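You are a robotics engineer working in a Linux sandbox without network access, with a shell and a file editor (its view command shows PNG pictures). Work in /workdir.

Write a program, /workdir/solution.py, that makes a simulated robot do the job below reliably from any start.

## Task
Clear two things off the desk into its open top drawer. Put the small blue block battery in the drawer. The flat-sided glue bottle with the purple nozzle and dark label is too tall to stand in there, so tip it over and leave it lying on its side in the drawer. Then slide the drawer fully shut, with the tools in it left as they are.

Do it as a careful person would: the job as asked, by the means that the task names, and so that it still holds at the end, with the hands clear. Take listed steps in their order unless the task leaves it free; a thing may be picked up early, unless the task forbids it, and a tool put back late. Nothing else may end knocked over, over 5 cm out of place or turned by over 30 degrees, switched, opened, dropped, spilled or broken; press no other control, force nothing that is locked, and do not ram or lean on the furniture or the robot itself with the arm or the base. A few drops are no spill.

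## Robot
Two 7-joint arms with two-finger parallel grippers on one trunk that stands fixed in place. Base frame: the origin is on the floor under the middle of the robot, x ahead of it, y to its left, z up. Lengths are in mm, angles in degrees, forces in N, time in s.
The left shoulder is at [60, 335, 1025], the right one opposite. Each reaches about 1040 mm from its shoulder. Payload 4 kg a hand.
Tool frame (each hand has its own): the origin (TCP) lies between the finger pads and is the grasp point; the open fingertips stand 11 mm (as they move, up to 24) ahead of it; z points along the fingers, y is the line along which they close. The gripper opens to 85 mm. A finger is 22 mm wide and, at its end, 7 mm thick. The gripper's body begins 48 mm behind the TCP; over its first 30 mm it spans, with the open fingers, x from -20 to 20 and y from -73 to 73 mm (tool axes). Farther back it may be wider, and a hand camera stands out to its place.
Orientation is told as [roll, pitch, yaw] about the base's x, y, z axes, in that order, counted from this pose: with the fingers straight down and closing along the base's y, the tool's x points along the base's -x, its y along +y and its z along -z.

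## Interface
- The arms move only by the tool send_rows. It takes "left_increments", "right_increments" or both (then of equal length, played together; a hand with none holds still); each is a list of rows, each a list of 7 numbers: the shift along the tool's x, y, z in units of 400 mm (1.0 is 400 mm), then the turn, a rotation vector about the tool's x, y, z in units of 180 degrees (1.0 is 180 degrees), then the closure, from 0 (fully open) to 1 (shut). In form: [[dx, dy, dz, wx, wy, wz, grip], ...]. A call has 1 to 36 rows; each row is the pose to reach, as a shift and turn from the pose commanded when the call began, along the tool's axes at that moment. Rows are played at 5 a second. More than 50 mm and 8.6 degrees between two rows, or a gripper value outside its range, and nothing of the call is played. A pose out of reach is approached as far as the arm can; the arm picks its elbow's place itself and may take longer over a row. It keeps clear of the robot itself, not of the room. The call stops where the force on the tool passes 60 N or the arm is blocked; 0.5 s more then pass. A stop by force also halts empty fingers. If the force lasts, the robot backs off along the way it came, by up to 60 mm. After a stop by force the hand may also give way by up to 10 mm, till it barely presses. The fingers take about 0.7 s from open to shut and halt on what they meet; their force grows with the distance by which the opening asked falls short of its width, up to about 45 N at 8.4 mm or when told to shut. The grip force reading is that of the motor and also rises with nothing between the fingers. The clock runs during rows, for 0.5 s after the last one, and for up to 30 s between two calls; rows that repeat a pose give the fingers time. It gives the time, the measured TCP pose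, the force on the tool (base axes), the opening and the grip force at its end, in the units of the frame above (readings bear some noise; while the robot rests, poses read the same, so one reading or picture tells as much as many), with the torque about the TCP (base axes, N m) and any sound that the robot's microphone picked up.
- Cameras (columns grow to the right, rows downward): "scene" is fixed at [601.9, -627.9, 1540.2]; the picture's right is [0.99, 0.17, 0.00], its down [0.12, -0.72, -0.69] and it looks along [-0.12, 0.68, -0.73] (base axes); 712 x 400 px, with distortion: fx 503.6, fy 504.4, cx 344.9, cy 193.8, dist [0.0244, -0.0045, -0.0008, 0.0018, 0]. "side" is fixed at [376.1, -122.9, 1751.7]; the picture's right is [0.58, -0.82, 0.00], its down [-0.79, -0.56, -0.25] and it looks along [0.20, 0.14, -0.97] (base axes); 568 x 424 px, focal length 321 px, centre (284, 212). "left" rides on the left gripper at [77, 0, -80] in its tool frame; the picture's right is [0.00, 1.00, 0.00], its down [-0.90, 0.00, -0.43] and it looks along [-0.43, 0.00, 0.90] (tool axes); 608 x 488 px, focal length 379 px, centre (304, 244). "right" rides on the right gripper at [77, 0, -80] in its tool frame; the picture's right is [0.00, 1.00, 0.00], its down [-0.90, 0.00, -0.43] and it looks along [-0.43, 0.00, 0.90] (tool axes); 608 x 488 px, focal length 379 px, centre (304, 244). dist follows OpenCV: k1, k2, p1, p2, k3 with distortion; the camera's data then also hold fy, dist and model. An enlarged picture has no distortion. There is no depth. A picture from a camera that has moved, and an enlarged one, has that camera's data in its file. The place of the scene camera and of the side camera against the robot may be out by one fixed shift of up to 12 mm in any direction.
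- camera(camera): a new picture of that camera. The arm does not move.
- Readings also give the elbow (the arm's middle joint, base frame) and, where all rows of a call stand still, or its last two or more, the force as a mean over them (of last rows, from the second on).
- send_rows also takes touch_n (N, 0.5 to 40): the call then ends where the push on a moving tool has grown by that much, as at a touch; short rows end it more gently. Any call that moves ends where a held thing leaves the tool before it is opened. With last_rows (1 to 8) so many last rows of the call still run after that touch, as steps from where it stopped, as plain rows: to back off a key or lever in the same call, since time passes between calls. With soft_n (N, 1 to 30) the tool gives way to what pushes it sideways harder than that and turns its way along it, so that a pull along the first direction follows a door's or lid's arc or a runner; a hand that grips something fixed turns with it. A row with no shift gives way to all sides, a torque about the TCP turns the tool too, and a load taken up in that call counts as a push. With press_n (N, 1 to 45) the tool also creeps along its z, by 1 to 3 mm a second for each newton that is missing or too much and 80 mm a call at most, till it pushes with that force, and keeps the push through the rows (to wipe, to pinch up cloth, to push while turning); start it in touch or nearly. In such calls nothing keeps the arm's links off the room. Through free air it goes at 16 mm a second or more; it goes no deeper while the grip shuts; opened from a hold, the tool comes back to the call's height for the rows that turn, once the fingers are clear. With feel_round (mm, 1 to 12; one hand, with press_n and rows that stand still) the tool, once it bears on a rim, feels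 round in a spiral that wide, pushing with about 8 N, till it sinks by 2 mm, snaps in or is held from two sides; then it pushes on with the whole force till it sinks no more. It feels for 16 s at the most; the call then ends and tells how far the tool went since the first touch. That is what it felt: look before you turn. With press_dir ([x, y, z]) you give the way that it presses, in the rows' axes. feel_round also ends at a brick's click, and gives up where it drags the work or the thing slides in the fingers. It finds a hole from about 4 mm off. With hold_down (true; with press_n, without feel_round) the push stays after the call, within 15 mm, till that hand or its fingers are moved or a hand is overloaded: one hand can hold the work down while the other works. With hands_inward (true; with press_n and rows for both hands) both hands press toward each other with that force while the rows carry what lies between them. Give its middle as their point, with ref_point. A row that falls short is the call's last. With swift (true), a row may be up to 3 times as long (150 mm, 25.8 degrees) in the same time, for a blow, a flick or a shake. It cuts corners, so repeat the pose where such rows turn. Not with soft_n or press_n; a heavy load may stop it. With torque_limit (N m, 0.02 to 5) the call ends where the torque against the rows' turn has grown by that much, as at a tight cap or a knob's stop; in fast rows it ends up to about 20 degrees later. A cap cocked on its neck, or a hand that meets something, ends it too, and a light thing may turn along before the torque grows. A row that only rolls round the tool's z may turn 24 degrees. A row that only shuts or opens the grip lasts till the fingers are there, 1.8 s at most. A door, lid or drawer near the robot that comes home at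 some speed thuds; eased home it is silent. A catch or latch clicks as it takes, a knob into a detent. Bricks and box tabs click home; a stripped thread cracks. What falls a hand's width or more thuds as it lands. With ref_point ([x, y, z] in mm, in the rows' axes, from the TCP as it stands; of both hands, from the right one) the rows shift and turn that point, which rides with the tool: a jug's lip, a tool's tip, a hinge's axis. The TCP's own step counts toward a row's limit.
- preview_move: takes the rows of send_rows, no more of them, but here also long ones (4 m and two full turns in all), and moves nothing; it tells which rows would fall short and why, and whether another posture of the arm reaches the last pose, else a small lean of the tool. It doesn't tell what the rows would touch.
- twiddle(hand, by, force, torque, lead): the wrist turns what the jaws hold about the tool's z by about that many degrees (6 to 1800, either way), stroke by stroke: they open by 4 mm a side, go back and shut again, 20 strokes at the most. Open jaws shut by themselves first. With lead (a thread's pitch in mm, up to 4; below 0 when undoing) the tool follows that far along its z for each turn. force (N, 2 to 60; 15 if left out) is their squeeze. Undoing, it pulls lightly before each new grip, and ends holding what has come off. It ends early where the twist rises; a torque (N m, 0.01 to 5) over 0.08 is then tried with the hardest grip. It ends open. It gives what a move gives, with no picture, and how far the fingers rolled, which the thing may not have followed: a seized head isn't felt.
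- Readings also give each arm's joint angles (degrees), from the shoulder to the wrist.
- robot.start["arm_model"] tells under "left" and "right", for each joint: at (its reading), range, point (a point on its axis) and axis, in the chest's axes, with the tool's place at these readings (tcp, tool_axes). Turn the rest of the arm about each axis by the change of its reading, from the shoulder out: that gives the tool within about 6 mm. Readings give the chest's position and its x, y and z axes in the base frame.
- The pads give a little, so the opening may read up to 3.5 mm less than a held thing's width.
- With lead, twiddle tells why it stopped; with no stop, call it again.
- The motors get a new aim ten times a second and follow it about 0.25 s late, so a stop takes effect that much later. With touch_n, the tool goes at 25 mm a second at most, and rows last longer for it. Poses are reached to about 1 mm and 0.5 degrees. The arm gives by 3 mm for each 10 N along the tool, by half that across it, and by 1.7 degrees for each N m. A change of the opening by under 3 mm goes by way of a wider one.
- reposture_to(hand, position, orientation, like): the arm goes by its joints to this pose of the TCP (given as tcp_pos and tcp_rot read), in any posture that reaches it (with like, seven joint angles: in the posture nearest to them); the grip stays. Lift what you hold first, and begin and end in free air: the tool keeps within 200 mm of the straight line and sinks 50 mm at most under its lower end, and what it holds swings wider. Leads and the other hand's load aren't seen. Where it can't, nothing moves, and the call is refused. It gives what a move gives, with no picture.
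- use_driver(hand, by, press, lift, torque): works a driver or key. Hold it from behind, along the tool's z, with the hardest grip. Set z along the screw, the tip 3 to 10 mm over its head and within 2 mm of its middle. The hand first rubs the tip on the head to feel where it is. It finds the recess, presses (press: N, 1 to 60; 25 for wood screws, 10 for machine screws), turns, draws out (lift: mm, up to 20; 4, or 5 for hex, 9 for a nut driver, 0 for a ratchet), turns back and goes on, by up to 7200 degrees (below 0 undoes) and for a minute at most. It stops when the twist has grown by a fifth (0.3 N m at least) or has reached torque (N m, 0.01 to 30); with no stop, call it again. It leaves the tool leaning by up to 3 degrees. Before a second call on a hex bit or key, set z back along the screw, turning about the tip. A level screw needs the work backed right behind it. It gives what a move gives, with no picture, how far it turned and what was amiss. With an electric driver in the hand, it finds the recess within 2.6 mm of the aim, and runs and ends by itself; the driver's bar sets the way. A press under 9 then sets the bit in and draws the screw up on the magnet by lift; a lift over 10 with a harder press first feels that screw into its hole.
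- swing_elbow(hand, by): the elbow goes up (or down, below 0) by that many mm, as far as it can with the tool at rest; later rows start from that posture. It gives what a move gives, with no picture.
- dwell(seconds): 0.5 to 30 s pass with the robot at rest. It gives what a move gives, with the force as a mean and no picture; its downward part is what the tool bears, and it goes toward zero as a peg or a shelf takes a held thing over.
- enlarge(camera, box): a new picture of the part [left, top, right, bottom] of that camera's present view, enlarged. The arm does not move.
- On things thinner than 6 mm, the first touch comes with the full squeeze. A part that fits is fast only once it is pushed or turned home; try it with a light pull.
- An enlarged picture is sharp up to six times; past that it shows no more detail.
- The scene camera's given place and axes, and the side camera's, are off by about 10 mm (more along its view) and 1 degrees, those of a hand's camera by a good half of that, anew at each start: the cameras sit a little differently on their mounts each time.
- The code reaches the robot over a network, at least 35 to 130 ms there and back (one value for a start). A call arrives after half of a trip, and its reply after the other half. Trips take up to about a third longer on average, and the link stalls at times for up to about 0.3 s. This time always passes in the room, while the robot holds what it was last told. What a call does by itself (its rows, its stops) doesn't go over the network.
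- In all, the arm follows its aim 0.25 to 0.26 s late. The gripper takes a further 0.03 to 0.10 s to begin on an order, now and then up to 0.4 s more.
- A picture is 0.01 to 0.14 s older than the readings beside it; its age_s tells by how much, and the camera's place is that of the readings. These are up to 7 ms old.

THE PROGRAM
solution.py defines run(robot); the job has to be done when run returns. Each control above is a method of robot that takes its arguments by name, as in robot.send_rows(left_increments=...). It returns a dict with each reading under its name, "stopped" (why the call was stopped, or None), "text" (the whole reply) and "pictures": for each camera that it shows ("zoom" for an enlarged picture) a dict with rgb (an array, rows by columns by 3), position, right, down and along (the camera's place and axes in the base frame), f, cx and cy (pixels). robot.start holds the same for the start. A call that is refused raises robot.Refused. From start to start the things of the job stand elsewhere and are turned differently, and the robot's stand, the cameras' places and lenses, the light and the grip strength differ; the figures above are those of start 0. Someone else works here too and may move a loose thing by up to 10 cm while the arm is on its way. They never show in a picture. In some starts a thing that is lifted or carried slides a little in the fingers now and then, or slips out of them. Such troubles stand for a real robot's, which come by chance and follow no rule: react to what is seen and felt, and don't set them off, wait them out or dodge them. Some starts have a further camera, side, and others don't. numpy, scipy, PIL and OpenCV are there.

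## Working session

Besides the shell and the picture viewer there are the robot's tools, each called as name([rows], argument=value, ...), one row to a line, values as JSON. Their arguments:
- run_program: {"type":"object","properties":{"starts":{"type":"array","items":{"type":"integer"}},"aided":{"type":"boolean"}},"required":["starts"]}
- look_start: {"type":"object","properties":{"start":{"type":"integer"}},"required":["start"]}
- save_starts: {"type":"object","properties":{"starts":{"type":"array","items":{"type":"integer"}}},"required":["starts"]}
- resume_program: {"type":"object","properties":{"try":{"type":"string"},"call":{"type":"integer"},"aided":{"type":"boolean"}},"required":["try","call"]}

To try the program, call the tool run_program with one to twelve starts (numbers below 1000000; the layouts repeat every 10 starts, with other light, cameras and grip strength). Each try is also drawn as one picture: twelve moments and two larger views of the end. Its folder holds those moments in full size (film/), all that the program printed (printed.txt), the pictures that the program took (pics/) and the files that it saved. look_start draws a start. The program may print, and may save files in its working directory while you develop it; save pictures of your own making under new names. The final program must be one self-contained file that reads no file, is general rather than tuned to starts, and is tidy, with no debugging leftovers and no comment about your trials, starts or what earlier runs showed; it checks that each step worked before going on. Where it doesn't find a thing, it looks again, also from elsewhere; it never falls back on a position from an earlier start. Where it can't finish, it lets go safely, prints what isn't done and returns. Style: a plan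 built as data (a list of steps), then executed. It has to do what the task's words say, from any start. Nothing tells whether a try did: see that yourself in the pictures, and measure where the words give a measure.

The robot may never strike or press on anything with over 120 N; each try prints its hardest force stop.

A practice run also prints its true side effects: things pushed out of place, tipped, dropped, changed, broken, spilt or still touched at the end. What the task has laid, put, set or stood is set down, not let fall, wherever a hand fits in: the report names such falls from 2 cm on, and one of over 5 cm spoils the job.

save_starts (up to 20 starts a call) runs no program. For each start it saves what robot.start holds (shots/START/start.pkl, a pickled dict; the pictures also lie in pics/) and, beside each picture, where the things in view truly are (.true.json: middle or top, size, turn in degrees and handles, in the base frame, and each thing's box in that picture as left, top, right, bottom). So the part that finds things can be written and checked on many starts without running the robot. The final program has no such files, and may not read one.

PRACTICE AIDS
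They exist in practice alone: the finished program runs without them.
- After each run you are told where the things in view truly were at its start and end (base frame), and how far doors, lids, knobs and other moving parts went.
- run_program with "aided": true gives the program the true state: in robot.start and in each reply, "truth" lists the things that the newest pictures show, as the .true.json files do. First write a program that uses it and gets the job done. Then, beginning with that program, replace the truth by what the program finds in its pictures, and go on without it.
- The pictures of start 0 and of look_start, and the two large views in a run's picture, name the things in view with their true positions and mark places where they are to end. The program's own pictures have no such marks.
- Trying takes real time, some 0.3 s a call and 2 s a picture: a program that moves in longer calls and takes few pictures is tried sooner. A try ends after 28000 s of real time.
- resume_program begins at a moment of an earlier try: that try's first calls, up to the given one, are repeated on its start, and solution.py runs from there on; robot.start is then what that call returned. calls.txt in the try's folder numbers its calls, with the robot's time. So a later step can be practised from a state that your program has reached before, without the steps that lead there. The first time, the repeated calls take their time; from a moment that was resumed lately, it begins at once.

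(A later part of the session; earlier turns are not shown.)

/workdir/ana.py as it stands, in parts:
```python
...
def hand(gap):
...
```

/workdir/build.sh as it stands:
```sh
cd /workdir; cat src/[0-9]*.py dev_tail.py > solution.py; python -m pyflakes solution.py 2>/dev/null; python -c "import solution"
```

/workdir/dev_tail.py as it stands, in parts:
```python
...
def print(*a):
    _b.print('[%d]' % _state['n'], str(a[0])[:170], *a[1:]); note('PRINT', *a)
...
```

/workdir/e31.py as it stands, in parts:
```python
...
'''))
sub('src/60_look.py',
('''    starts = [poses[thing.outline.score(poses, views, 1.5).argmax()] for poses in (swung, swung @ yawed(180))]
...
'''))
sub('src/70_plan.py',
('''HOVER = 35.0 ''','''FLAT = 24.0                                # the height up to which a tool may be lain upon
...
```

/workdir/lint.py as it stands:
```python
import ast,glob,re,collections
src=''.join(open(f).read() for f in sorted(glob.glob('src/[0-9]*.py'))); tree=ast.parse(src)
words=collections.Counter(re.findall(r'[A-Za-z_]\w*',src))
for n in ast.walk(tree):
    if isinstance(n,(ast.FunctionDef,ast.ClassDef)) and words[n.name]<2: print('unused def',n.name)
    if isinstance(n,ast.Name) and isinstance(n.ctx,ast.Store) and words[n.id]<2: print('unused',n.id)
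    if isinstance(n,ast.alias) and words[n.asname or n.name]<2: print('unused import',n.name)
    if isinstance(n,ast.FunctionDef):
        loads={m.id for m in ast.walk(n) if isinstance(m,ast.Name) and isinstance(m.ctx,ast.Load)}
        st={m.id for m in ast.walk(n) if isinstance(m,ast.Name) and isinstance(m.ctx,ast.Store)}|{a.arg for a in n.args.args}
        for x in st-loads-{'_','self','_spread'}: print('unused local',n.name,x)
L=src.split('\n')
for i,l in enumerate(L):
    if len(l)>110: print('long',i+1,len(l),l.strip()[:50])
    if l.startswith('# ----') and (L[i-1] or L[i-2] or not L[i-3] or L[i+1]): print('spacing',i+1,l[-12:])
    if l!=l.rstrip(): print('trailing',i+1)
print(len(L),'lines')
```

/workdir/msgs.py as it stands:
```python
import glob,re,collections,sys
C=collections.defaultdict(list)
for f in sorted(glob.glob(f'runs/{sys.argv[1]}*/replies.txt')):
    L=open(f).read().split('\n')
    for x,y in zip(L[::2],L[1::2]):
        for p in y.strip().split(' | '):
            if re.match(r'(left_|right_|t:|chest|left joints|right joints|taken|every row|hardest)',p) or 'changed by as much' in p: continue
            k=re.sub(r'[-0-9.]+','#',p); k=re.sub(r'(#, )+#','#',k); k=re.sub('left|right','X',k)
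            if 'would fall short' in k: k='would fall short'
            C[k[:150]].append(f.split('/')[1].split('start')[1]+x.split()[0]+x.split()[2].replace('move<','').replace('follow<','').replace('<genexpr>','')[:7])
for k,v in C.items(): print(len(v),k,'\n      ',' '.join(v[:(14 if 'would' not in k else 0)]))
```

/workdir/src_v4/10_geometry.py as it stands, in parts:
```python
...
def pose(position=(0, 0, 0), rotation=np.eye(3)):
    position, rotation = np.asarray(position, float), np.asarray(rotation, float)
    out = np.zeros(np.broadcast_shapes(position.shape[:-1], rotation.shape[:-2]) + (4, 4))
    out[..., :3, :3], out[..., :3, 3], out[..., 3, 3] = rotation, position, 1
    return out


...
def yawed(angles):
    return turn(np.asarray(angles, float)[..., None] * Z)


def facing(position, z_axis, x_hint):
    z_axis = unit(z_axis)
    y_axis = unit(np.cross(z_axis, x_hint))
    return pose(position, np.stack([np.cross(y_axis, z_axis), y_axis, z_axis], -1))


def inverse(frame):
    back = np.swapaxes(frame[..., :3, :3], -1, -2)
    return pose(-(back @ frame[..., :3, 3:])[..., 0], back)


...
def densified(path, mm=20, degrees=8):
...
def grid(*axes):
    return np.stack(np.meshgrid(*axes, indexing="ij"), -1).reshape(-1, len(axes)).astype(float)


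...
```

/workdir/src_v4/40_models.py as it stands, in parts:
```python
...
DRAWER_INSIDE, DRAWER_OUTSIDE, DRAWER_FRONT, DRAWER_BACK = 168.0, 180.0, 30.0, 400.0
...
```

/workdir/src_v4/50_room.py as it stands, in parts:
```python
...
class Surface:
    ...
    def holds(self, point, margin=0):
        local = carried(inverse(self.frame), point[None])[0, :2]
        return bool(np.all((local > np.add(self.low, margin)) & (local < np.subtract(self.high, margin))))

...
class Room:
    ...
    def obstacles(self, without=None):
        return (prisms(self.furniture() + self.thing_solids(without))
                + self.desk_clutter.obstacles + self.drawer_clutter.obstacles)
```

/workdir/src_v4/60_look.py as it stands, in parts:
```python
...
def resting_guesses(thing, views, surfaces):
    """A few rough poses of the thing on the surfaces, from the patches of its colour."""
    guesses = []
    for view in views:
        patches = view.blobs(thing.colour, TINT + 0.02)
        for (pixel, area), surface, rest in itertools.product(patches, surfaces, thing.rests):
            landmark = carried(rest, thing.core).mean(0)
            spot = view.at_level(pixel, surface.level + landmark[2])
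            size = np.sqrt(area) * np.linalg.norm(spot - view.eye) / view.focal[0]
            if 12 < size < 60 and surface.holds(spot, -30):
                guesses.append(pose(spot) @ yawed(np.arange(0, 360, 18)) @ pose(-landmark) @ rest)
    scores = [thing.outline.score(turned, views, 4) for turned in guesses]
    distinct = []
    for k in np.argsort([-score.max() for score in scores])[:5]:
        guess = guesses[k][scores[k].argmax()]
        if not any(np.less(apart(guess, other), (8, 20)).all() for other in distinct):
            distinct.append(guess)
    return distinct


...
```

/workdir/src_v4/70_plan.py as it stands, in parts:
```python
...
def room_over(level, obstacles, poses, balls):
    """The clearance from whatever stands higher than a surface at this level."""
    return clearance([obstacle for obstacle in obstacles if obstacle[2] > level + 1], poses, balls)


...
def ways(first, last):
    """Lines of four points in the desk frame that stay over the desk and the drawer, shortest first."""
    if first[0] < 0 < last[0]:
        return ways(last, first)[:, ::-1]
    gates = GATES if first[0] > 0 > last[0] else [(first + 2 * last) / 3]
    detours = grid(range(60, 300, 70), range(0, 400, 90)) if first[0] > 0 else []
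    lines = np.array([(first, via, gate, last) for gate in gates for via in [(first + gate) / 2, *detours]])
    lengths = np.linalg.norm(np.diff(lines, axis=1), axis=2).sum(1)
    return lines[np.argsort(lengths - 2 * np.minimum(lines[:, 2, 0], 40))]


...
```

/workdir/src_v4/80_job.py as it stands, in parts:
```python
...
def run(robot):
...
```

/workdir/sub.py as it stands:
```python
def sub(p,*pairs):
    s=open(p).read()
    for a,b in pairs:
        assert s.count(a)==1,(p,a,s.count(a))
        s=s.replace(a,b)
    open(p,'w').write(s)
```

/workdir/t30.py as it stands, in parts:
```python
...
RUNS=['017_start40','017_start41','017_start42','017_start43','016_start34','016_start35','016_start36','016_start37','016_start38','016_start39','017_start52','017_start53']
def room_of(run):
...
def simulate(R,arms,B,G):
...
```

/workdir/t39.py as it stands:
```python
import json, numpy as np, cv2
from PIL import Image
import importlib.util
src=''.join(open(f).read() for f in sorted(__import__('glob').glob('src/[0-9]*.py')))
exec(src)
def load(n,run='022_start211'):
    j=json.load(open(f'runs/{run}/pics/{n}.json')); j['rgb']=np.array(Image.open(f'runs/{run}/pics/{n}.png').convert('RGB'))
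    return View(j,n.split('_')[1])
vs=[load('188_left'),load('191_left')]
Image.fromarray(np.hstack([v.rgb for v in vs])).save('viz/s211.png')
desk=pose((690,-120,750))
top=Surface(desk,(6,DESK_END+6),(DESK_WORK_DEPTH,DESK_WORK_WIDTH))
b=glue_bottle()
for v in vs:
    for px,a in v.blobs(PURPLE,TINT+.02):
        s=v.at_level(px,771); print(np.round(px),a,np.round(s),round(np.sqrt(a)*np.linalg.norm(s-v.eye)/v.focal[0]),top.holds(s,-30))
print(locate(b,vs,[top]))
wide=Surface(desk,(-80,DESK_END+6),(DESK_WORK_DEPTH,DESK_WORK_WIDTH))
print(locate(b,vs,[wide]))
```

View /workdir/viz/s211.png

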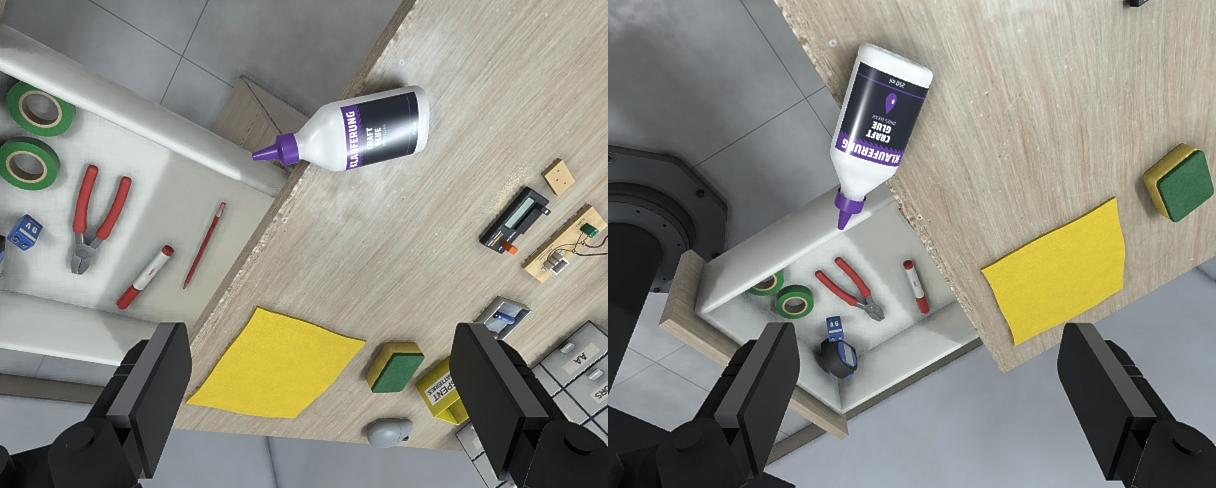

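```bash
cd /workdir; python - <<'EOF'
from sub import sub
sub('src/60_look.py', ('''            if 12 < size < 60 and surface.holds(spot, -30):
''', '''            overhang = 30 + np.hypot(*landmark[:2])
            if 12 < size < 60 and surface.holds(spot, -overhang):
'''))
EOF
python t39.py | tail -12 | grep -o "float64.*"; cat t30.py; cat t15.py; cat t38.py; cat t37.py | head -40
```

```text
float64(0.6258460856666841))
float64(0.6258460856666841))
from t15 import *
import multiprocessing as mp
RUNS=['017_start40','017_start41','017_start42','017_start43','016_start34','016_start35','016_start36','016_start37','016_start38','016_start39','017_start52','017_start53']
def room_of(run):
    import os
    f=f'viz/room_{run}.pkl'
    B,G=block_battery(),glue_bottle(); R=Room([B,G])
    if not os.path.exists(f):
        V,D=load(run)
        surv=[v for v in V if v.x['desk'] is None]; later=[v for v in V if v.x['desk'] is not None]
        R.desk=later[0].x['desk']; B.pose,G.pose=later[0].x['poses']; R.drawer=later[0].x['drawer']
        dc=clutter(surv,R.desk_top,R.thing_solids())
        R.drawer=later[5].x['drawer']
        wc=clutter(later[:4],R.drawer_floor,desk_solids(R.desk)[:1]+drawer_solids(R.drawer))
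        pickle.dump((R.desk,R.drawer,B.pose,G.pose,tuple(dc),tuple(wc)),open(f,'wb'))
    R.desk,R.drawer,B.pose,G.pose,dc,wc=pickle.load(open(f,'rb'))
    R.desk_clutter,R.drawer_clutter=Clutter(*dc),Clutter(*wc)
    return R,{h:Arm(h,start(int(run.split('start')[1])%10)) for h in HANDS},B,G
def old_options(room,arms,thing):
    options = [(thing, Planner(room, arms, thing).transfers())]
    options += [(other, Planner(room, arms, other).aside()) for other in room.things_after(thing)]
    options += [(thing, Planner(room, arms, thing, twist=by).aside()) for by in (15, -15)]
    return options
def simulate(R,arms,B,G):
    out=[]; D=inverse(R.desk)
    out.append('B%s G%s:'%(np.round((D@B.pose)[:2,3]),np.round((D@G.pose)[:2,3])))
    for thing in (B,G):
        for k in range(6):
            if R.is_inside_drawer(thing): break
            t0=time.process_time()
            for moved,ts in globals().get('prospects',old_options)(R,arms,thing):
                t=next(ts,None)
                if t: break
            else:
                out.append('FAIL'); return ' '.join(out)
            lift=lowest((t.route[0]@inverse(t.grasp))[None],moved.surface)[0]-R.desk[2,3]
            g=(D@t.goal)[:2,3]
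            out.append('%s%s>%s^%.0f(%.0fs)'%(moved.name[0].upper(),t.hand[0],'in' if g[0]<0 else '%.0f,%.0f'%tuple(g),lift,time.process_time()-t0))
            moved.pose=t.goal; moved.set_aside=getattr(moved,'set_aside',0)+1
        else: out.append('LOOP'); break
    return ' '.join(out)
def one(run): return run+' '+simulate(*room_of(run))
def rnd(seed):
    rng=np.random.default_rng(seed); run=RUNS[seed%len(RUNS)]
    R,arms,B,G=room_of(run)
    while True:
        b=np.array([rng.uniform(12,220),rng.uniform(110,450)]); g=np.array([rng.uniform(45,210),rng.uniform(150,540)])
        fb=R.desk@pose((*b,0))@yawed(rng.uniform(0,360))@B.rests[0]; fg=R.desk@pose((*g,0))@yawed(rng.uniform(0,360))@G.rests[0]
        if 80<np.linalg.norm(b-g)<320: break
    B.pose,G.pose=fb,fg
    return '%d %s '%(seed,run[-2:])+simulate(R,arms,B,G)
if __name__=='__main__':
    cv2.setNumThreads(1)
    with mp.get_context('spawn').Pool(int(os.environ.get('J',4))) as p:
        for r in (p.imap(one,RUNS) if len(sys.argv)<2 else p.imap(rnd,range(int(sys.argv[1]),int(sys.argv[2])))): print(r,flush=True)
from inhand import *
def rebuild(run,upto=10**6):
    V,D=load(run); V=[v for v in V if v.x['n']<=upto]
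    B,G=block_battery(),glue_bottle(); R=Room([B,G])
    surv=[v for v in V if v.x['desk'] is None]; later=[v for v in V if v.x['desk'] is not None]
    R.desk=later[0].x['desk']; B.pose,G.pose=later[0].x['poses']; R.drawer=later[0].x['drawer']
    R.desk_clutter=clutter(surv,R.desk_top,R.thing_solids())
    R.drawer=V[-1].x['drawer']
    dv=later[:4]
    R.drawer_clutter=clutter(dv,R.drawer_floor,desk_solids(R.desk)[:1]+drawer_solids(R.drawer))
    B.pose,G.pose=V[-1].x['poses']
    return R,{h:Arm(h,start(int(run.split('start')[1])%10)) for h in HANDS},B,G,V
def showmap(R,out='viz/m.png',extra=()):
    im=np.full(MAP_SIZE+(3,),255,np.uint8)
    for d,b,t in sorted(R.obstacles(),key=lambda o:o[2]):
        if t>1000: continue
        im[d==0]=cv2.applyColorMap(np.uint8([[np.clip((t-580)/300*255,0,255)]]),cv2.COLORMAP_JET)[0,0]
    for pts in (R.desk_clutter.taken,R.drawer_clutter.taken):
        c=map_cells(pts); f=im.reshape(-1,3); f[c]=f[c]*0.6
    for pts in extra: im.reshape(-1,3)[map_cells(pts)]=0
    cv2.imwrite(out,cv2.resize(im[150:650,250:850][::-1,::-1],None,fx=1.6,fy=1.6,interpolation=cv2.INTER_NEAREST))
if __name__=='__main__':
    R,arms,B,G,V=rebuild('009_start13'); showmap(R)
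    P=Planner(R,arms,G); c,g,w=P._takings(); print(len(g),np.sort(c.ravel())[:10])
    goals,gc=drawer_spots(R,G); print(len(goals),gc.min())
    for name,gen in(('in',P.into_drawer()),('aside',P.aside())):
        t0=time.time(); print(name,next(gen,None) is not None,time.time()-t0)
from t30 import *
def case(seed):
    rng=np.random.default_rng(seed); run=['017_start42','017_start43','016_start34','016_start37','017_start41','017_start53'][seed%6]
    R,arms,B,G=room_of(run); D=inverse(R.desk)
    if hinders(R,B.pose,G.pose,125): G.pose=R.desk@pose((100,490,60))@yawed(140); G.set_aside=1
    obst=R.obstacles(without=B); p0=(D@B.pose)[:3,3]*(1,1,0)
    while True:
        p=p0+(*rng.normal(0,45,2),0); rest=rng.choice([1,1,2])
        B.pose=R.desk@pose(p)@yawed(rng.uniform(0,360))@B.rests[rest]
        if room_over(R.desk[2,3],obst,B.pose,B.surface)>2: break
    return '%d %s rest %d '%(seed,run[-2:],rest)+simulate(R,arms,B,G)
if __name__=='__main__':
    with mp.get_context('spawn').Pool(2) as p:
        for r in p.imap(case,range(int(sys.argv[1]),int(sys.argv[2]))): print(r,flush=True)
from t36 import *
import t36
def show(R,arms,B,G):
    T=(B,G)[seed//12%2]
    D=inverse(R.desk); print(seed,T.name,np.round((D@T.pose)[:2,3]),'z axis',(D@T.pose)[:3,2]*10)
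    P=Planner(R,arms,T); c,g,w=P._takings(); print('  ',len(g),np.sort(c.ravel())[:8])
    for i in np.argsort(c.ravel())[:7]:
        h,k=divmod(i,len(g))
        if not np.isfinite(c.ravel()[i]): break
        tool=T.pose@g[k]
        print('   ',HANDS[h],w[k],tool[:3,2]*10,tool[2,0].round(1),'slack',arms[HANDS[h]].slack(tool).round(),'posture',round(arms[HANDS[h]].postures([backed(tool,APPROACH),tool])[0][0]),'free',P.is_free(HANDS[h],T.pose,g[k],w[k],SPARE_TO_TAKE,raised(tool,40)))
    if not len(g):
        tools=T.pose@T.grasps; lv=R.desk[2,3]
        rows=[]
        for k in np.flatnonzero(tools[:,2,2]<0.01):
            balls=hand_balls(opened(T.widths[k],SPARE_TO_TAKE))
            h=min(lowest(tools[k],balls),lowest(tools[k],hand_balls(T.widths[k])))-lv
            sl=max(float(arms[x].slack(tools[k])) for x in HANDS)
            if h>-5: rows.append((round(sl),T.widths[k],round(float(h)),round(float(room_over(lv,P.obstacles,tools[k],balls))),tools[k][:3,2]*10))
        for r in sorted(rows,key=lambda r:-r[0])[:6]: print('     slack,w,h,room',*r)
    return ''
t36.simulate=show
for seed in map(int,sys.argv[1:]): t36.case(seed)
```

```bash
cd /workdir; python - <<'EOF'
from sub import sub
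sub('t30.py', ("""            out.append('%s%s>%s^%.0f(%.0fs)'%(moved.name[0].upper(),t.hand[0],'in' if g[0]<0 else '%.0f,%.0f'%tuple(g),lift,time.process_time()-t0))
""", """            pts=(D@densified(t.route,5,5)@inverse(t.grasp))[:,:2,3]; ex=pts[np.abs(pts[:,1])>170,0]
            out.append('%s%s>%s^%.0f(%.0fs)'%(moved.name[0].upper(),t.hand[0],'in' if g[0]<0 else '%.0f,%.0f'%tuple(g),lift,time.process_time()-t0)+('x%.0f/%.0f'%(ex.min(),ex.mean()) if len(ex) else ''))
"""))
EOF
J=2 python t30.py
```

```text
017_start40 B[ 11. 336.] G[171. 419.]: Bl>in^48(13s)x-7/2 Gl>125,300^20(19s)x125/148 Gr>in^20(8s)x77/102
017_start41 B[173. 324.] G[ 93. 307.]: Gl>100,500^20(22s)x93/97 Bl>in^48(10s)x89/131 Gl>in^20(9s)x-0/51
017_start42 B[206. 317.] G[184. 405.]: Gl>100,475^20(21s)x100/142 Bl>in^48(10s)x102/154 Gl>in^20(9s)x60/80
017_start43 B[213. 342.] G[ 85. 250.]: Gl>100,475^20(58s)x85/93 Bl>in^48(9s)x99/156 Gl>in^20(10s)x60/80
016_start34 B[217. 447.] G[ 50. 535.]: Bl>in^48(11s)x84/151 Gl>in^20(9s)x-5/23
016_start35 B[138. 262.] G[173. 410.]: Bl>in^48(12s)x90/114 Gl>150,150^20(19s)x152/163 Gr>in^20(9s)
016_start36 B[ 83. 294.] G[ 80. 156.]: Bl>in^60(23s)x83/139 Gl>in^20(9s)
016_start37 B[194. 373.] G[ 45. 172.]: Bl>in^48(12s)x148/171 Gl>in^20(9s)x45/45
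016_start38 B[ 28. 210.] G[109. 270.]: Bl>in^48(12s)x28/32 Gr>in^20(9s)x75/92
016_start39 B[ 19. 114.] G[208. 365.]: Br>in^48(12s) Gr>in^20(10s)x93/150
017_start52 B[205. 316.] G[184. 404.]: Gl>100,475^20(21s)x100/142 Bl>in^48(9s)x102/154 Gl>in^20(9s)x1/50
017_start53 B[214. 341.] G[ 86. 249.]: Gl>100,500^20(54s)x86/93 Bl>in^48(8s)x99/157 Gl>in^20(8s)x-0/50
```

```bash
cd /workdir; python - <<'EOF'
from sub import sub
sub('src/70_plan.py', ('''    """Lines of four points in the desk frame that stay over the desk and the drawer, shortest first."""
''', '''    """Lines of four points in the desk frame that stay over the desk and the drawer, best first.

    A stretch near the desk's edge counts as longer unless the drawer is there to catch what falls.
    """
'''), ('''    detours = grid(range(60, 300, 70), range(0, 400, 90)) if first[0] > 0 else []
    lines = np.array([(first, via, gate, last) for gate in gates for via in [(first + gate) / 2, *detours]])
    lengths = np.linalg.norm(np.diff(lines, axis=1), axis=2).sum(1)
    return lines[np.argsort(lengths - 2 * np.minimum(lines[:, 2, 0], 40))]
''', '''    detours = grid((60, 110, 180, 260), range(0, 500, 90)) if first[0] > 0 else []
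    lines = np.array([(first, via, gate, last) for gate in gates for via in [(first + gate) / 2, *detours]])
    x, y = np.linspace(lines[:, :-1], lines[:, 1:], 12).T
    brink = np.clip(1 - x / 120, 0, 1) ** 2 * np.clip((np.abs(y) - DRAWER_INSIDE) / 60 + 1, 0, 1)
    lengths = np.linalg.norm(np.diff(lines, axis=1), axis=2)
    return lines[np.argsort(np.sum(lengths * (1 + 8 * brink.mean(2).T), 1))]
'''))
EOF
J=2 python t30.py
```

```text
017_start40 B[ 11. 336.] G[171. 419.]: Bl>in^48(17s)x11/75 Gl>125,300^20(21s)x125/148 Gr>in^20(9s)x104/117
017_start41 B[173. 324.] G[ 93. 307.]: Gl>100,500^20(22s)x93/101 Bl>in^48(10s)x104/139 Gl>in^20(11s)x100/105
017_start42 B[206. 317.] G[184. 405.]: Gl>100,475^20(21s)x100/142 Bl>in^48(9s)x104/155 Gl>in^20(9s)x100/105
017_start43 B[213. 342.] G[ 85. 250.]: Gl>100,475^20(57s)x85/100 Bl>in^48(10s)x104/159 Gl>in^20(10s)x100/105
016_start34 B[217. 447.] G[ 50. 535.]: Bl>in^48(10s)x104/162 Gl>in^20(12s)x50/124
016_start35 B[138. 262.] G[173. 410.]: Bl>in^48(11s)x123/130 Gl>150,150^20(21s)x152/163 Gr>in^20(11s)
016_start36 B[ 83. 294.] G[ 80. 156.]: Bl>in^48(20s)x83/136 Gl>in^20(10s)
016_start37 B[194. 373.] G[ 45. 172.]: Bl>in^48(14s)x174/186 Gl>in^20(9s)x45/45
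016_start38 B[ 28. 210.] G[109. 270.]: Bl>in^48(14s)x28/47 Gr>in^20(9s)x104/109
016_start39 B[ 19. 114.] G[208. 365.]: Br>in^48(14s) Gr>in^20(10s)x104/156
017_start52 B[205. 316.] G[184. 404.]: Gl>100,475^20(23s)x100/142 Bl>in^48(11s)x126/167 Gl>in^20(13s)x67/95
017_start53 B[214. 341.] G[ 86. 249.]: Gl>100,500^20(64s)x86/100 Bl>in^48(10s)x104/159 Gl>in^20(12s)x100/105
```

```bash
cd /workdir; cat t36.py; cat > t40.py <<'EOF'
from t30 import *
def case(seed):
    rng=np.random.default_rng(seed); run=RUNS[seed%12] if seed else '017_start41'
    R,arms,B,G=room_of(run); D=inverse(R.desk)
    B.pose=R.desk@pose((-225,-42,-156))@B.rests[0]
    obst=R.obstacles(without=G)
    while True:
        p=(rng.uniform(-8,190),rng.uniform(60,520),0); yaw=rng.uniform(0,360)
        G.pose=R.desk@pose(p)@yawed(yaw)@G.rests[1+seed%2]
        if seed==0: G.pose=facing((714.9,171.4,771),(-.7416,-.6708,0),(-.6708,.7416,0))
        com=(D@G.pose@(0,0,-8,1))[0]
        if com>4 and room_over(R.desk[2,3],obst,G.pose,G.surface)>2: break
    G.set_aside=1
    z=(D@G.pose)[:2,2]
    return '%d %s nozzle %.0f '%(seed,run[-2:],np.degrees(np.arctan2(z[1],z[0])))+simulate(R,arms,B,G)
if __name__=='__main__':
    with mp.get_context('spawn').Pool(2) as p:
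        for r in p.imap(case,range(int(sys.argv[1]),int(sys.argv[2]))): print(r,flush=True)
EOF
timeout 570 python t40.py 0 40 | sed 's/B\[[^]]*\] //'
```

```text
from t30 import *
def case(seed):
    rng=np.random.default_rng(seed); run=RUNS[seed%len(RUNS)]
    R,arms,B,G=room_of(run)
    T=(B,G)[seed//12%2]
    obst=R.obstacles(without=T)
    while True:
        p=(rng.uniform(20,260),rng.uniform(-120,520),0); rest=rng.choice([1,1,2])
        T.pose=R.desk@pose(p)@yawed(rng.uniform(0,360))@T.rests[rest]
        pts=carried(T.pose,T.surface)
        if room_over(R.desk[2,3],obst,T.pose,T.surface)>6 and all(R.desk_top.holds(q,-6) for q in pts): break
    if T is G: B.pose=R.desk@pose((-215,-45,DRAWER_FLOOR+22.5))
    return '%d %s %s rest %d '%(seed,run[-2:],T.name[0],rest)+simulate(R,arms,B,G)
if __name__=='__main__':
    with mp.get_context('spawn').Pool(2) as p:
        for r in p.imap(case,range(int(sys.argv[1]),int(sys.argv[2]))): print(r,flush=True)
0 41 nozzle -138 G[ 24. 291.]: Gl>in^20(17s)x24/80
1 41 nozzle 142 G[ 93. 497.]: Gl>in^20(13s)x93/102
2 42 nozzle 23 G[ 44. 197.]: Gl>in^20(11s)x44/54
3 43 nozzle -114 G[107. 103.]: Gr>in^20(11s)
4 34 nozzle 81 G[179. 295.]: FAIL
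5 35 nozzle -84 G[151. 432.]: Gl>75,425^20(178s)x75/113 Gl>in^20(6s)x75/92
6 36 nozzle -137 G[ 99. 218.]: Gl>in^20(10s)x99/105
7 37 nozzle 9 G[116. 473.]: Gl>in^20(10s)x104/113
8 38 nozzle -155 G[ 57. 514.]: Gl>in^20(12s)x57/86
9 39 nozzle -53 G[164. 192.]: Gl>100,325^20(20s)x100/132 Gl>in^20(11s)x100/105
10 52 nozzle 139 G[ 22. 296.]: Gl>in^20(11s)x22/42
11 53 nozzle -53 G[ 17. 290.]: Gl>in^20(9s)x17/42
12 40 nozzle 158 G[ 42. 496.]: Gl>in^20(6s)x42/122
13 41 nozzle 22 G[163. 453.]: Gl>in^20(7s)x104/136
14 42 nozzle -73 G[162. 355.]: Gl>100,350^60(16s)x100/131 Gl>in^20(6s)x76/98
15 43 nozzle -146 G[129. 435.]: Gl>in^20(6s)x104/119
16 34 nozzle 124 G[104. 258.]: Gl>in^20(5s)x104/107
17 35 nozzle -69 G[159. 134.]: Gl>in^20(5s)
18 36 nozzle -169 G[ 71. 390.]: Gl>in^20(5s)x71/132
19 37 nozzle -171 G[ 75. 486.]: Gl>in^20(6s)x75/132
20 38 nozzle 134 G[ 47. 272.]: Gl>in^20(7s)x47/54
21 39 nozzle -14 G[147. 339.]: Gl>in^20(5s)x104/127
22 52 nozzle 122 G[ 65. 152.]: Gl>in^20(6s)
23 53 nozzle 136 G[129. 355.]: Gl>in^20(6s)x82/106
24 40 nozzle -63 G[ 57. 246.]: Gl>in^20(5s)x57/59
25 41 nozzle 168 G[24. 60.]: Gr>in^20(7s)
26 42 nozzle 114 G[ 89. 168.]: Gl>in^20(6s)
27 43 nozzle 134 G[130. 204.]: Gl>in^20(7s)x104/118
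28 34 nozzle 6 G[161. 467.]: Gl>in^20(6s)x104/134
29 35 nozzle 97 G[ 45. 119.]: Gr>in^20(8s)
30 36 nozzle 123 G[ 39. 257.]: Gl>in^20(7s)x39/77
31 37 nozzle -28 G[171.  91.]: Gl>in^20(7s)
32 38 nozzle -134 G[ 24. 323.]: Gl>in^20(9s)x24/73
33 39 nozzle 57 G[ 80. 322.]: Gl>in^20(7s)x80/96
34 52 nozzle 14 G[121. 283.]: Gl>in^20(8s)x86/104
35 53 nozzle 67 G[ 59. 271.]: Gl>in^20(7s)x59/89
36 40 nozzle 52 G[ 28. 243.]: Gr>in^20(9s)x28/72
37 41 nozzle 115 G[131. 364.]: Gl>in^20(7s)x104/120
38 42 nozzle -11 G[ 88. 175.]: Gl>in^20(7s)x86/87
39 43 nozzle 139 G[ 91. 308.]: Gl>in^20(7s)x91/101
```

```bash
cd /workdir; sed -e 's/rng.uniform(-8,190),rng.uniform(60,520)/rng.uniform(90,175),rng.uniform(120,500)/' t40.py > t41.py; timeout 575 python t41.py 100 160 | sed 's/B\[[^]]*\] //' > o3.txt; wc -l o3.txt; grep -v "\]: G.>in^20([0-9]*s)[-x0-9/]*$" o3.txt
```

```text
60 o3.txt
107 53 nozzle -89 G[145. 302.]: Gl>125,475^20(25s)x125/135 Gl>in^20(8s)x104/117
110 42 nozzle -13 G[169. 315.]: Gl>in^60(9s)x104/138
111 43 nozzle -88 G[103. 184.]: Gl>125,475^20(18s)x103/114 Gl>in^20(8s)x104/117
117 39 nozzle -53 G[164. 180.]: Gl>100,325^20(18s)x100/132 Gl>in^20(11s)x100/105
121 41 nozzle 27 G[144. 233.]: Gl>125,450^20(16s)x125/134 Gl>in^20(7s)x104/117
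122 42 nozzle -88 G[108. 433.]: Gl>125,500^20(26s)x108/117 Gl>in^20(6s)x76/110
123 43 nozzle 178 G[166. 315.]: Gl>in^60(8s)x104/136
124 34 nozzle 79 G[157. 419.]: Gl>125,375^20(24s)x125/139 Gl>in^20(7s)x104/117
128 38 nozzle -114 G[146. 299.]: Gl>175,375^20(25s)x146/161 Gl>in^20(7s)x104/141
131 53 nozzle -78 G[145. 348.]: Gl>125,475^20(22s)x125/135 Gl>in^20(7s)x104/117
133 41 nozzle -140 G[173. 315.]: Gl>100,175^20(18s)x100/135 Gr>in^20(8s)x98/99
135 43 nozzle 54 G[137. 227.]: Gr>125,400^20(17s)x125/131 Gl>in^20(7s)x76/106
141 39 nozzle 91 G[153. 499.]: Gl>100,350^20(24s)x100/126 Gr>in^20(7s)x100/105
143 53 nozzle -88 G[125. 491.]: FAIL
145 41 nozzle 43 G[141. 222.]: Gr>100,425^20(14s)x100/121 Gl>in^20(7s)x100/105
146 42 nozzle -117 G[158. 264.]: Gr>100,175^60(19s)x100/128 Gr>in^20(8s)x98/99
147 43 nozzle -42 G[174. 417.]: Gl>125,475^20(16s)x125/150 Gl>in^20(7s)x104/117
158 42 nozzle -56 G[172. 416.]: Gl>125,500^20(14s)x125/151 Gl>in^20(6s)x76/110
```

```bash
cd /workdir; python lint.py; sh build.sh; cat dev_faults.py
```

```text
unused def run
1755 lines

# dev only: drop the held thing somewhere on its route, and displace the believed poses
_fault = {}
_follow0 = Driver.follow
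def _follow1(self, hand, path, speed=220, **guard):
    f = _sys._getframe(1)
    if f.f_code.co_name == 'carry' and speed == 130:
        thing, tr = f.f_locals['thing'], f.f_locals['transfer']
        if thing.name in _fault['drop'] and tr.goal[2, 3] < 740:
            share = _fault['drop'].pop(thing.name)
            poses = densified([self.tool(hand), *path], 3, 2); k = int(share * (len(poses) - 1))
            _follow0(self, hand, list(poses[:k + 1][::-8][::-1]), speed)
            asked = self.asked_gap[hand]; self.set_gap(hand, tr.width + 8); self.set_gap(hand, asked)
            print('FAULT drop', thing.name, '%.2f' % share, (inverse(_state['job'].room.desk) @ self.tool(hand) @ inverse(tr.grasp))[:3, 3])
            raise Setback('dropped on purpose')
    return _follow0(self, hand, path, speed, **guard)
Driver.follow = _follow1
def _shift(r, j):
    for t in j.room.things:
        if _fault['rng'].random() < MOVE_P:
            a, d = _fault['rng'].uniform(0, 6.3), _fault['rng'].uniform(10, 100)
            t.pose = pose((d * np.cos(a), d * np.sin(a), 0)) @ t.pose @ yawed(_fault['rng'].uniform(-20, 20)); note('FAULT shift', t.name, round(d))
_after(Job, 'widen', _shift)
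MOVE_P = 0.5
_run1 = run
def run(robot):
    rng = _fault['rng'] = np.random.default_rng(int(robot.start['pictures']['scene']['rgb'].sum()))
    _fault['drop'] = {'battery': rng.uniform(0.45, 1.0), 'glue bottle': rng.uniform(0.55, 1.0)}
    _run1(robot)
```

run_program(starts=[211,210,214,218,212,216])

```text
start 211: the program ran to its end; ended at 531 s after 218 calls; force stops 0; side effects: none; picture: runs/023_start211/film.png
truly, at the start (base frame, mm): block battery middle [864.0, 205.0, 774.0], turned -78.0 degrees; top desk drawer floor top [640.0, -120.0, 594.0], turned -90.0 degrees; glue bottle middle [784.0, 188.0, 837.0], turned 144.0 degrees; top desk drawer middle [643.0, -120.0, 621.0], slid to 300.0 (shut 0.0, open 380.0); tape measure middle [505.0, -230.0, 627.0], turned -82.0 degrees
truly, at the end (base frame, mm): block battery middle [834.0, -163.0, 618.0], turned 151.0 degrees; glue bottle middle [962.0, -37.0, 615.0], turned -132.0 degrees; top desk drawer middle [943.0, -120.0, 621.0], slid to -0.0 (shut 0.0, open 380.0)
truly, parts that move: top desk drawer slides from 0 (shut) to 380 (open) mm: 300 at the start, -0 to 371.3 on the way, -0 at the end; tester slider slides from 0 (shut) to 14 (open) mm: -0 at the start, -0 to -0 on the way, -0 at the end; sprung jaw slides from 0 (shut) to 3 (open) mm: -0 at the start, -0 to -0 on the way, -0 at the end; connector lever one turns from 0 (shut) to 16 (open) degrees: -0 at the start, -0 to -0 on the way, -0 at the end; middle desk drawer slides from 0 (shut) to 380 (open) mm: 0 at the start, 0 to 0 on the way, 0 at the end
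[73] put the battery in the drawer: the battery seemed to have been moved
[143] carrying the glue bottle: the left hand was stopped on its way: stopped in row 19 (left hand): the held thing left the tool; the commanded pose is now the measured one
[218] Done.

start 210: the program ran to its end; ended at 657 s after 274 calls; force stops 0; side effects: none; picture: runs/023_start210/film.png
truly, at the start (base frame, mm): block battery middle [701.0, 167.0, 774.0], turned -126.0 degrees; top desk drawer floor top [640.0, -170.0, 594.0], turned -90.0 degrees; glue bottle middle [861.0, 250.0, 837.0], turned 162.0 degrees; top desk drawer middle [643.0, -170.0, 621.0], slid to 300.0 (shut 0.0, open 380.0); tape measure middle [505.0, -280.0, 627.0], turned -82.0 degrees
truly, at the end (base frame, mm): block battery middle [835.0, -202.0, 618.0], turned 0.0 degrees; glue bottle middle [1057.0, -104.0, 615.0], turned 10.0 degrees; top desk drawer middle [943.0, -170.0, 621.0], slid to -0.0 (shut 0.0, open 380.0)
truly, parts that move: top desk drawer slides from 0 (shut) to 380 (open) mm: 300 at the start, -0 to 370.8 on the way, -0 at the end; tester slider slides from 0 (shut) to 14 (open) mm: -0 at the start, -0 to -0 on the way, -0 at the end; sprung jaw slides from 0 (shut) to 3 (open) mm: -0 at the start, -0 to -0 on the way, -0 at the end; connector lever seven turns from 0 (shut) to 16 (open) degrees: -0 at the start, -0 to -0 on the way, -0 at the end; connector lever five turns from 0 (shut) to 16 (open) degrees: -0 at the start, -0 to -0 on the way, -0 at the end; connector lever eight turns from 0 (shut) to 16 (open) degrees: -0 at the start, -0 to -0 on the way, -0 at the end
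[73] carrying the battery: the right hand was stopped on its way: stopped in row 15 (right hand): the held thing left the tool; the commanded pose is now the measured one
[164] carrying the glue bottle: the right hand was stopped on its way: stopped in row 18 (right hand): the held thing left the tool; the commanded pose is now the measured one
[206] lay the glue bottle in the drawer: the glue bottle seemed to have been moved
[221] carrying the glue bottle: the left hand was stopped on its way: stopped in row 11 (left hand): the held thing left the tool; the commanded pose is now the measured one
[274] Done.

start 214: the program ran to its end; ended at 416 s after 148 calls; force stops 0; side effects: none; picture: runs/023_start214/film.png
truly, at the start (base frame, mm): block battery middle [908.0, 327.0, 774.0], turned -161.0 degrees; top desk drawer floor top [640.0, -120.0, 594.0], turned -90.0 degrees; glue bottle middle [741.0, 415.0, 837.0], turned 134.0 degrees; top desk drawer middle [643.0, -120.0, 621.0], slid to 300.0 (shut 0.0, open 380.0); tape measure middle [505.0, -230.0, 627.0], turned -82.0 degrees; insulating tape middle [515.0, -75.0, 603.0], turned -50.0 degrees; pliers middle [597.0, -132.0, 602.0], turned -86.0 degrees; microfibre cloth middle [842.0, -182.0, 753.0]; insulating tape middle [510.0, 0.0, 603.0], turned -90.0 degrees; marker pen middle [700.0, -195.0, 603.0], turned -100.0 degrees
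truly, at the end (base frame, mm): block battery middle [846.0, -172.0, 618.0], turned 60.0 degrees; glue bottle middle [972.0, -52.0, 615.0], turned 12.0 degrees; top desk drawer middle [943.0, -120.0, 621.0], slid to -0.0 (shut 0.0, open 380.0)
truly, parts that move: top desk drawer slides from 0 (shut) to 380 (open) mm: 300 at the start, -0 to 368.9 on the way, -0 at the end; tester slider slides from 0 (shut) to 14 (open) mm: -0 at the start, -0 to -0 on the way, -0 at the end; sprung jaw slides from 0 (shut) to 3 (open) mm: -0 at the start, -0 to -0 on the way, -0 at the end; connector lever seven turns from 0 (shut) to 16 (open) degrees: -0 at the start, -0 to -0 on the way, -0 at the end; connector lever five turns from 0 (shut) to 16 (open) degrees: -0 at the start, -0 to -0 on the way, -0 at the end; middle desk drawer slides from 0 (shut) to 380 (open) mm: 0 at the start, 0 to 0 on the way, 0 at the end
[148] Done.

start 218: the program ran to its end; ended at 364 s after 152 calls; force stops 0; side effects: none; picture: runs/023_start218/film.png
truly, at the start (base frame, mm): block battery middle [718.0, 140.0, 774.0], turned 158.0 degrees; top desk drawer floor top [640.0, -70.0, 594.0], turned -90.0 degrees; glue bottle middle [799.0, 200.0, 837.0], turned -22.0 degrees; top desk drawer middle [643.0, -70.0, 621.0], slid to 300.0 (shut 0.0, open 380.0); tape measure middle [505.0, -180.0, 627.0], turned -82.0 degrees; microfibre cloth middle [842.0, -132.0, 753.0]; pliers middle [597.0, -82.0, 602.0], turned -86.0 degrees; insulating tape middle [515.0, -25.0, 603.0], turned -50.0 degrees; marker pen middle [700.0, -145.0, 603.0], turned -100.0 degrees; insulating tape middle [510.0, 50.0, 603.0], turned -90.0 degrees
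truly, at the end (base frame, mm): block battery middle [835.0, -112.0, 618.0], turned 60.0 degrees; glue bottle middle [960.0, 15.0, 615.0], turned 48.0 degrees; top desk drawer middle [943.0, -70.0, 621.0], slid to -0.0 (shut 0.0, open 380.0)
truly, parts that move: top desk drawer slides from 0 (shut) to 380 (open) mm: 300 at the start, -0 to 369.2 on the way, -0 at the end; tester slider slides from 0 (shut) to 14 (open) mm: -0 at the start, -0 to -0 on the way, -0 at the end; sprung jaw slides from 0 (shut) to 3 (open) mm: -0 at the start, -0 to -0 on the way, -0 at the end; middle desk drawer slides from 0 (shut) to 380 (open) mm: 0 at the start, 0 to 0 on the way, 0 at the end
[152] Done.

start 212: the program ran to its end; ended at 463 s after 179 calls; force stops 0; side effects: none; picture: runs/023_start212/film.png
truly, at the start (base frame, mm): block battery middle [896.0, 196.0, 774.0], turned -12.0 degrees; top desk drawer floor top [640.0, -120.0, 594.0], turned -90.0 degrees; glue bottle middle [875.0, 284.0, 837.0], turned 23.0 degrees; top desk drawer middle [643.0, -120.0, 621.0], slid to 300.0 (shut 0.0, open 380.0)
truly, at the end (base frame, mm): block battery middle [836.0, -154.0, 618.0], turned -120.0 degrees; glue bottle middle [970.0, -49.0, 615.0], turned 12.0 degrees; top desk drawer middle [943.0, -120.0, 621.0], slid to -0.0 (shut 0.0, open 380.0)
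truly, parts that move: top desk drawer slides from 0 (shut) to 380 (open) mm: 300 at the start, -0 to 372.5 on the way, -0 at the end; tester slider slides from 0 (shut) to 14 (open) mm: -0 at the start, -0 to -0 on the way, -0 at the end; sprung jaw slides from 0 (shut) to 3 (open) mm: -0 at the start, -0 to -0 on the way, -0 at the end; connector lever seven turns from 0 (shut) to 16 (open) degrees: -0 at the start, -0 to -0 on the way, -0 at the end; connector lever five turns from 0 (shut) to 16 (open) degrees: -0 at the start, -0 to -0 on the way, -0 at the end; connector lever eight turns from 0 (shut) to 16 (open) degrees: -0 at the start, -0 to -0 on the way, -0 at the end; middle desk drawer slides from 0 (shut) to 380 (open) mm: 0 at the start, 0 to 0 on the way, 0 at the end
[176] Done.

start 216: the program ran to its end; ended at 421 s after 165 calls; force stops 0; side effects: none; picture: runs/023_start216/film.png
truly, at the start (base frame, mm): block battery middle [635.0, 246.0, 774.0], turned -37.0 degrees; top desk drawer floor top [750.0, -56.0, 594.0], turned -45.0 degrees; glue bottle middle [730.0, 146.0, 837.0], turned -139.0 degrees; top desk drawer middle [752.0, -54.0, 621.0], slid to 300.0 (shut 0.0, open 380.0); battery tester middle [779.0, 431.0, 764.0], turned -42.0 degrees; tester slider middle [809.0, 417.0, 773.0], slid to -0.0 (shut 0.0, open 14.0); drilled plywood offcut middle [730.0, 493.0, 754.0], turned 37.0 degrees
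truly, at the end (base frame, mm): block battery middle [846.0, 208.0, 618.0], turned -45.0 degrees; glue bottle middle [941.0, 218.0, 615.0], turned 45.0 degrees; top desk drawer middle [964.0, 158.0, 621.0], slid to -0.0 (shut 0.0, open 380.0); red holder lead middle [558.0, 681.0, 751.0]
truly, parts that move: top desk drawer slides from 0 (shut) to 380 (open) mm: 300 at the start, -0 to 371.7 on the way, -0 at the end; tester slider slides from 0 (shut) to 14 (open) mm: -0 at the start, -0 to -0 on the way, -0 at the end; sprung jaw slides from 0 (shut) to 3 (open) mm: -0 at the start, -0 to -0 on the way, -0 at the end; middle desk drawer slides from 0 (shut) to 380 (open) mm: 0 at the start, 0 to 0 on the way, 0 at the end
[165] Done.
```

```bash
cd /workdir; python msgs.py 023; for s in 211 210; do echo == $s; grep -E "took|delivered|lowered|PRINT|REFUSED|reroute|slid True|slid drawer|cpu|locate" runs/023_start$s/log.txt | cut -c1-170; done
```

```text
7 would fall short 
       
4 stopped in row # (X hand): the held thing X the tool; the commanded pose is now the measured one 
       210[73]carry<d 210[164]carry<d 210[221]carry<d 211[143]carry<d
1 heard: thud 
       210[221]carry<d
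== 211
[28] locate battery 8 0.62 [864.8 204.8 772.6] [ 0.  0. 10.] False
[28] locate glue bottle 8 0.62 [784.8 187.9 810.1] [ 0.  0. 10.] False
[41] slid drawer False 372.1
[58] took battery None
[73] locate battery 2 0.44 [865.  205.2 772.6] [ 0.  0. 10.] [0.4 3.2]
[73] PRINT put the battery in the drawer: the battery seemed to have been moved
[73] took battery None
[85] took glue bottle ('left w42 grasp [ 8. -0.  4.] [-0.9  0.  -0.5] cam 0.9 goal [100. 500.  60.] [0. 0. 1.] lift 84', 41.4, 37.5)
[90] lowered [-0.2  0.5  1. ]
[93] delivered glue bottle fell False [790.6 380.1 809.7] [ 0.  0. 10.]
[101] locate glue bottle 2 0.52 [790.7 381.7 810.1] [ 0.  0. 10.] [1.7 0.4]
[113] took battery ('left w26 grasp [ 0.  6. 10.] [-0.  -0.5 -0.9] cam -0.5 goal [-226.  -42. -133.] [0. 0. 1.] lift 80', 26.5, 37.9)
[117] lowered [-0.   0.5  0.3]
[120] delivered battery fell False [ 464.  -161.8  616.6] [ 0. -0. 10.]
[128] locate battery 2 0.54 [ 464.  -162.   616.6] [ 0.  0. 10.] [  0.2 176.8]
[140] took glue bottle ('left w66 grasp [  0.   3. -10.] [-0.  -0.9 -0.5] cam -0.9 goal [ -80.   62. -135.] [-0.7  0.7  0. ] lift 70', 65.7, 37.7)
[143] PRINT carrying the glue bottle: the left hand was stopped on its way: stopped in row 19 (left hand): the held thing left the tool; the commanded pose is now the mea
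[147] delivered glue bottle fell True [750.2   3.2 787.3] [-4.9  8.3  2.8]
[154] locate glue bottle 2 0.73 [795.6  97.7 771.1] [-4.8  8.8  0. ] [106.1  20.1]
[160] locate glue bottle 4 0.67 [795.6  97.8 771.1] [-4.8  8.8  0. ] [106.1  20.1]
[172] took glue bottle ('left w66 grasp [  0.   4. -11.] [-0.  -0.9 -0.4] cam -0.9 goal [ -80.   66. -135.] [-0.7  0.7  0. ] lift 45', 65.3, 37.5)
[179] lowered [-0.4 -0.7  0.3]
[182] delivered glue bottle fell False [611.2 -55.  615.3] [-7.4  6.7  0. ]
[190] locate glue bottle 2 0.61 [612.3 -56.  615.1] [-7.5  6.6  0. ] [1.6 0.4]
[201] slid drawer False 53.3
[215] slid drawer True 0.9
[218] PRINT Done.
[218] cpu 129 t 531.1
== 210
[29] locate battery 8 0.65 [700.6 166.3 774. ] [ 0.  0. 10.] False
[29] locate glue bottle 8 0.50 [860.5 248.7 811.5] [ 0.  0. 10.] False
[42] slid drawer False 370.7
[71] took battery ('right w18 grasp [ 6. -0. 10.] [-0.5  0.  -0.9] cam -0.5 goal [-164.  128. -134.] [0. 0. 1.] lift 82', 17.8, 32.8)
[73] PRINT carrying the battery: the right hand was stopped on its way: stopped in row 15 (right hand): the held thing left the tool; the commanded pose is now the measur
[77] delivered battery fell True [748.6 -83.3 774.1] [-0.   0.1 10. ]
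[84] locate battery 2 0.62 [800.5  56.7 764.5] [-5.6 -8.3  0. ] [149.7  90.4]
[90] locate battery 4 0.64 [800.4  56.5 764.5] [5.5 8.3 0. ] [149.5 179.2]
[102] took battery ('right w18 grasp [-12.   0. -12.] [ 0.5 -0.   0.9] cam 0.5 goal [-224.  -32. -134.] [ 0.  0. -1.] lift 75', 17.8, 33.2)
[106] lowered [-0.7  0.8  5.3]
[109] delivered battery fell False [ 463.9 -202.4  618.1] [ -0.1  -0.  -10. ]
[117] locate battery 2 0.57 [ 463.1 -202.   618. ] [ 0.  0. 10.] [  0.8 179.7]
[117] took glue bottle None
[131] took glue bottle ('left w42 grasp [ 8. -0.  4.] [-0.9  0.  -0.5] cam 0.9 goal [125. 300.  60.] [0. 0. 1.] lift 86', 41.3, 32.5)
[136] lowered [ 1.2 -0.4 -0. ]
[139] delivered glue bottle fell False [816.1 130.  811.1] [-0.  0. 10.]
[147] locate glue bottle 2 0.46 [817.1 127.6 811.5] [ 0.  0. 10.] [2.6 0.2]
[161] took glue bottle ('right w66 grasp [ 0.  4. -1.] [-0.  -1.  -0.3] cam 1.0 goal [ -90.   98. -135.] [-0. -1.  0.] lift 80', 65.3, 32.6)
[164] PRINT carrying the glue bottle: the right hand was stopped on its way: stopped in row 18 (right hand): the held thing left the tool; the commanded pose is now the m
[168] delivered glue bottle fell True [740.8 -66.4 802.5] [ 5.2 -7.1  4.7]
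[175] locate glue bottle 2 0.68 [774.2  17.7 772.5] [ 6.5 -7.6  0. ] [95.3 44.6]
[181] locate glue bottle 4 0.65 [774.   17.7 772.5] [ 6.5 -7.6  0. ] [95.3 44.6]
[200] locate glue bottle 2 0.50 [773.9  17.  772.5] [ 6.6 -7.5  0. ] [0.7 0.2]
[206] locate glue bottle 4 0.62 [773.9  16.8 772.5] [ 6.5 -7.6  0. ] [0.9 0. ]
[206] PRINT lay the glue bottle in the drawer: the glue bottle seemed to have been moved
[218] took glue bottle ('left w66 grasp [  0.   4. -13.] [-0.  -1.   0.3] cam -1.0 goal [ -86.   98. -135.] [-0. -1.  0.] lift 46', 65.2, 33.0)
[221] PRINT carrying the glue bottle: the left hand was stopped on its way: stopped in row 11 (left hand): the held thing left the tool; the commanded pose is now the mea
[225] delivered glue bottle fell True [640.2 -72.7 616.8] [ 1.7 -9.9  0.1]
[233] locate glue bottle 2 0.55 [680.9 -76.1 616.5] [ 1.8 -9.8  0. ] [40.8  1.1]
[239] locate glue bottle 4 0.49 [681.  -75.9 616.5] [ 1.8 -9.8  0. ] [40.9  1.1]
[239] took glue bottle None
[252] slid drawer False 49.0
[271] slid drawer True -0.0
[274] PRINT Done.
[274] cpu 146 t 656.7
```

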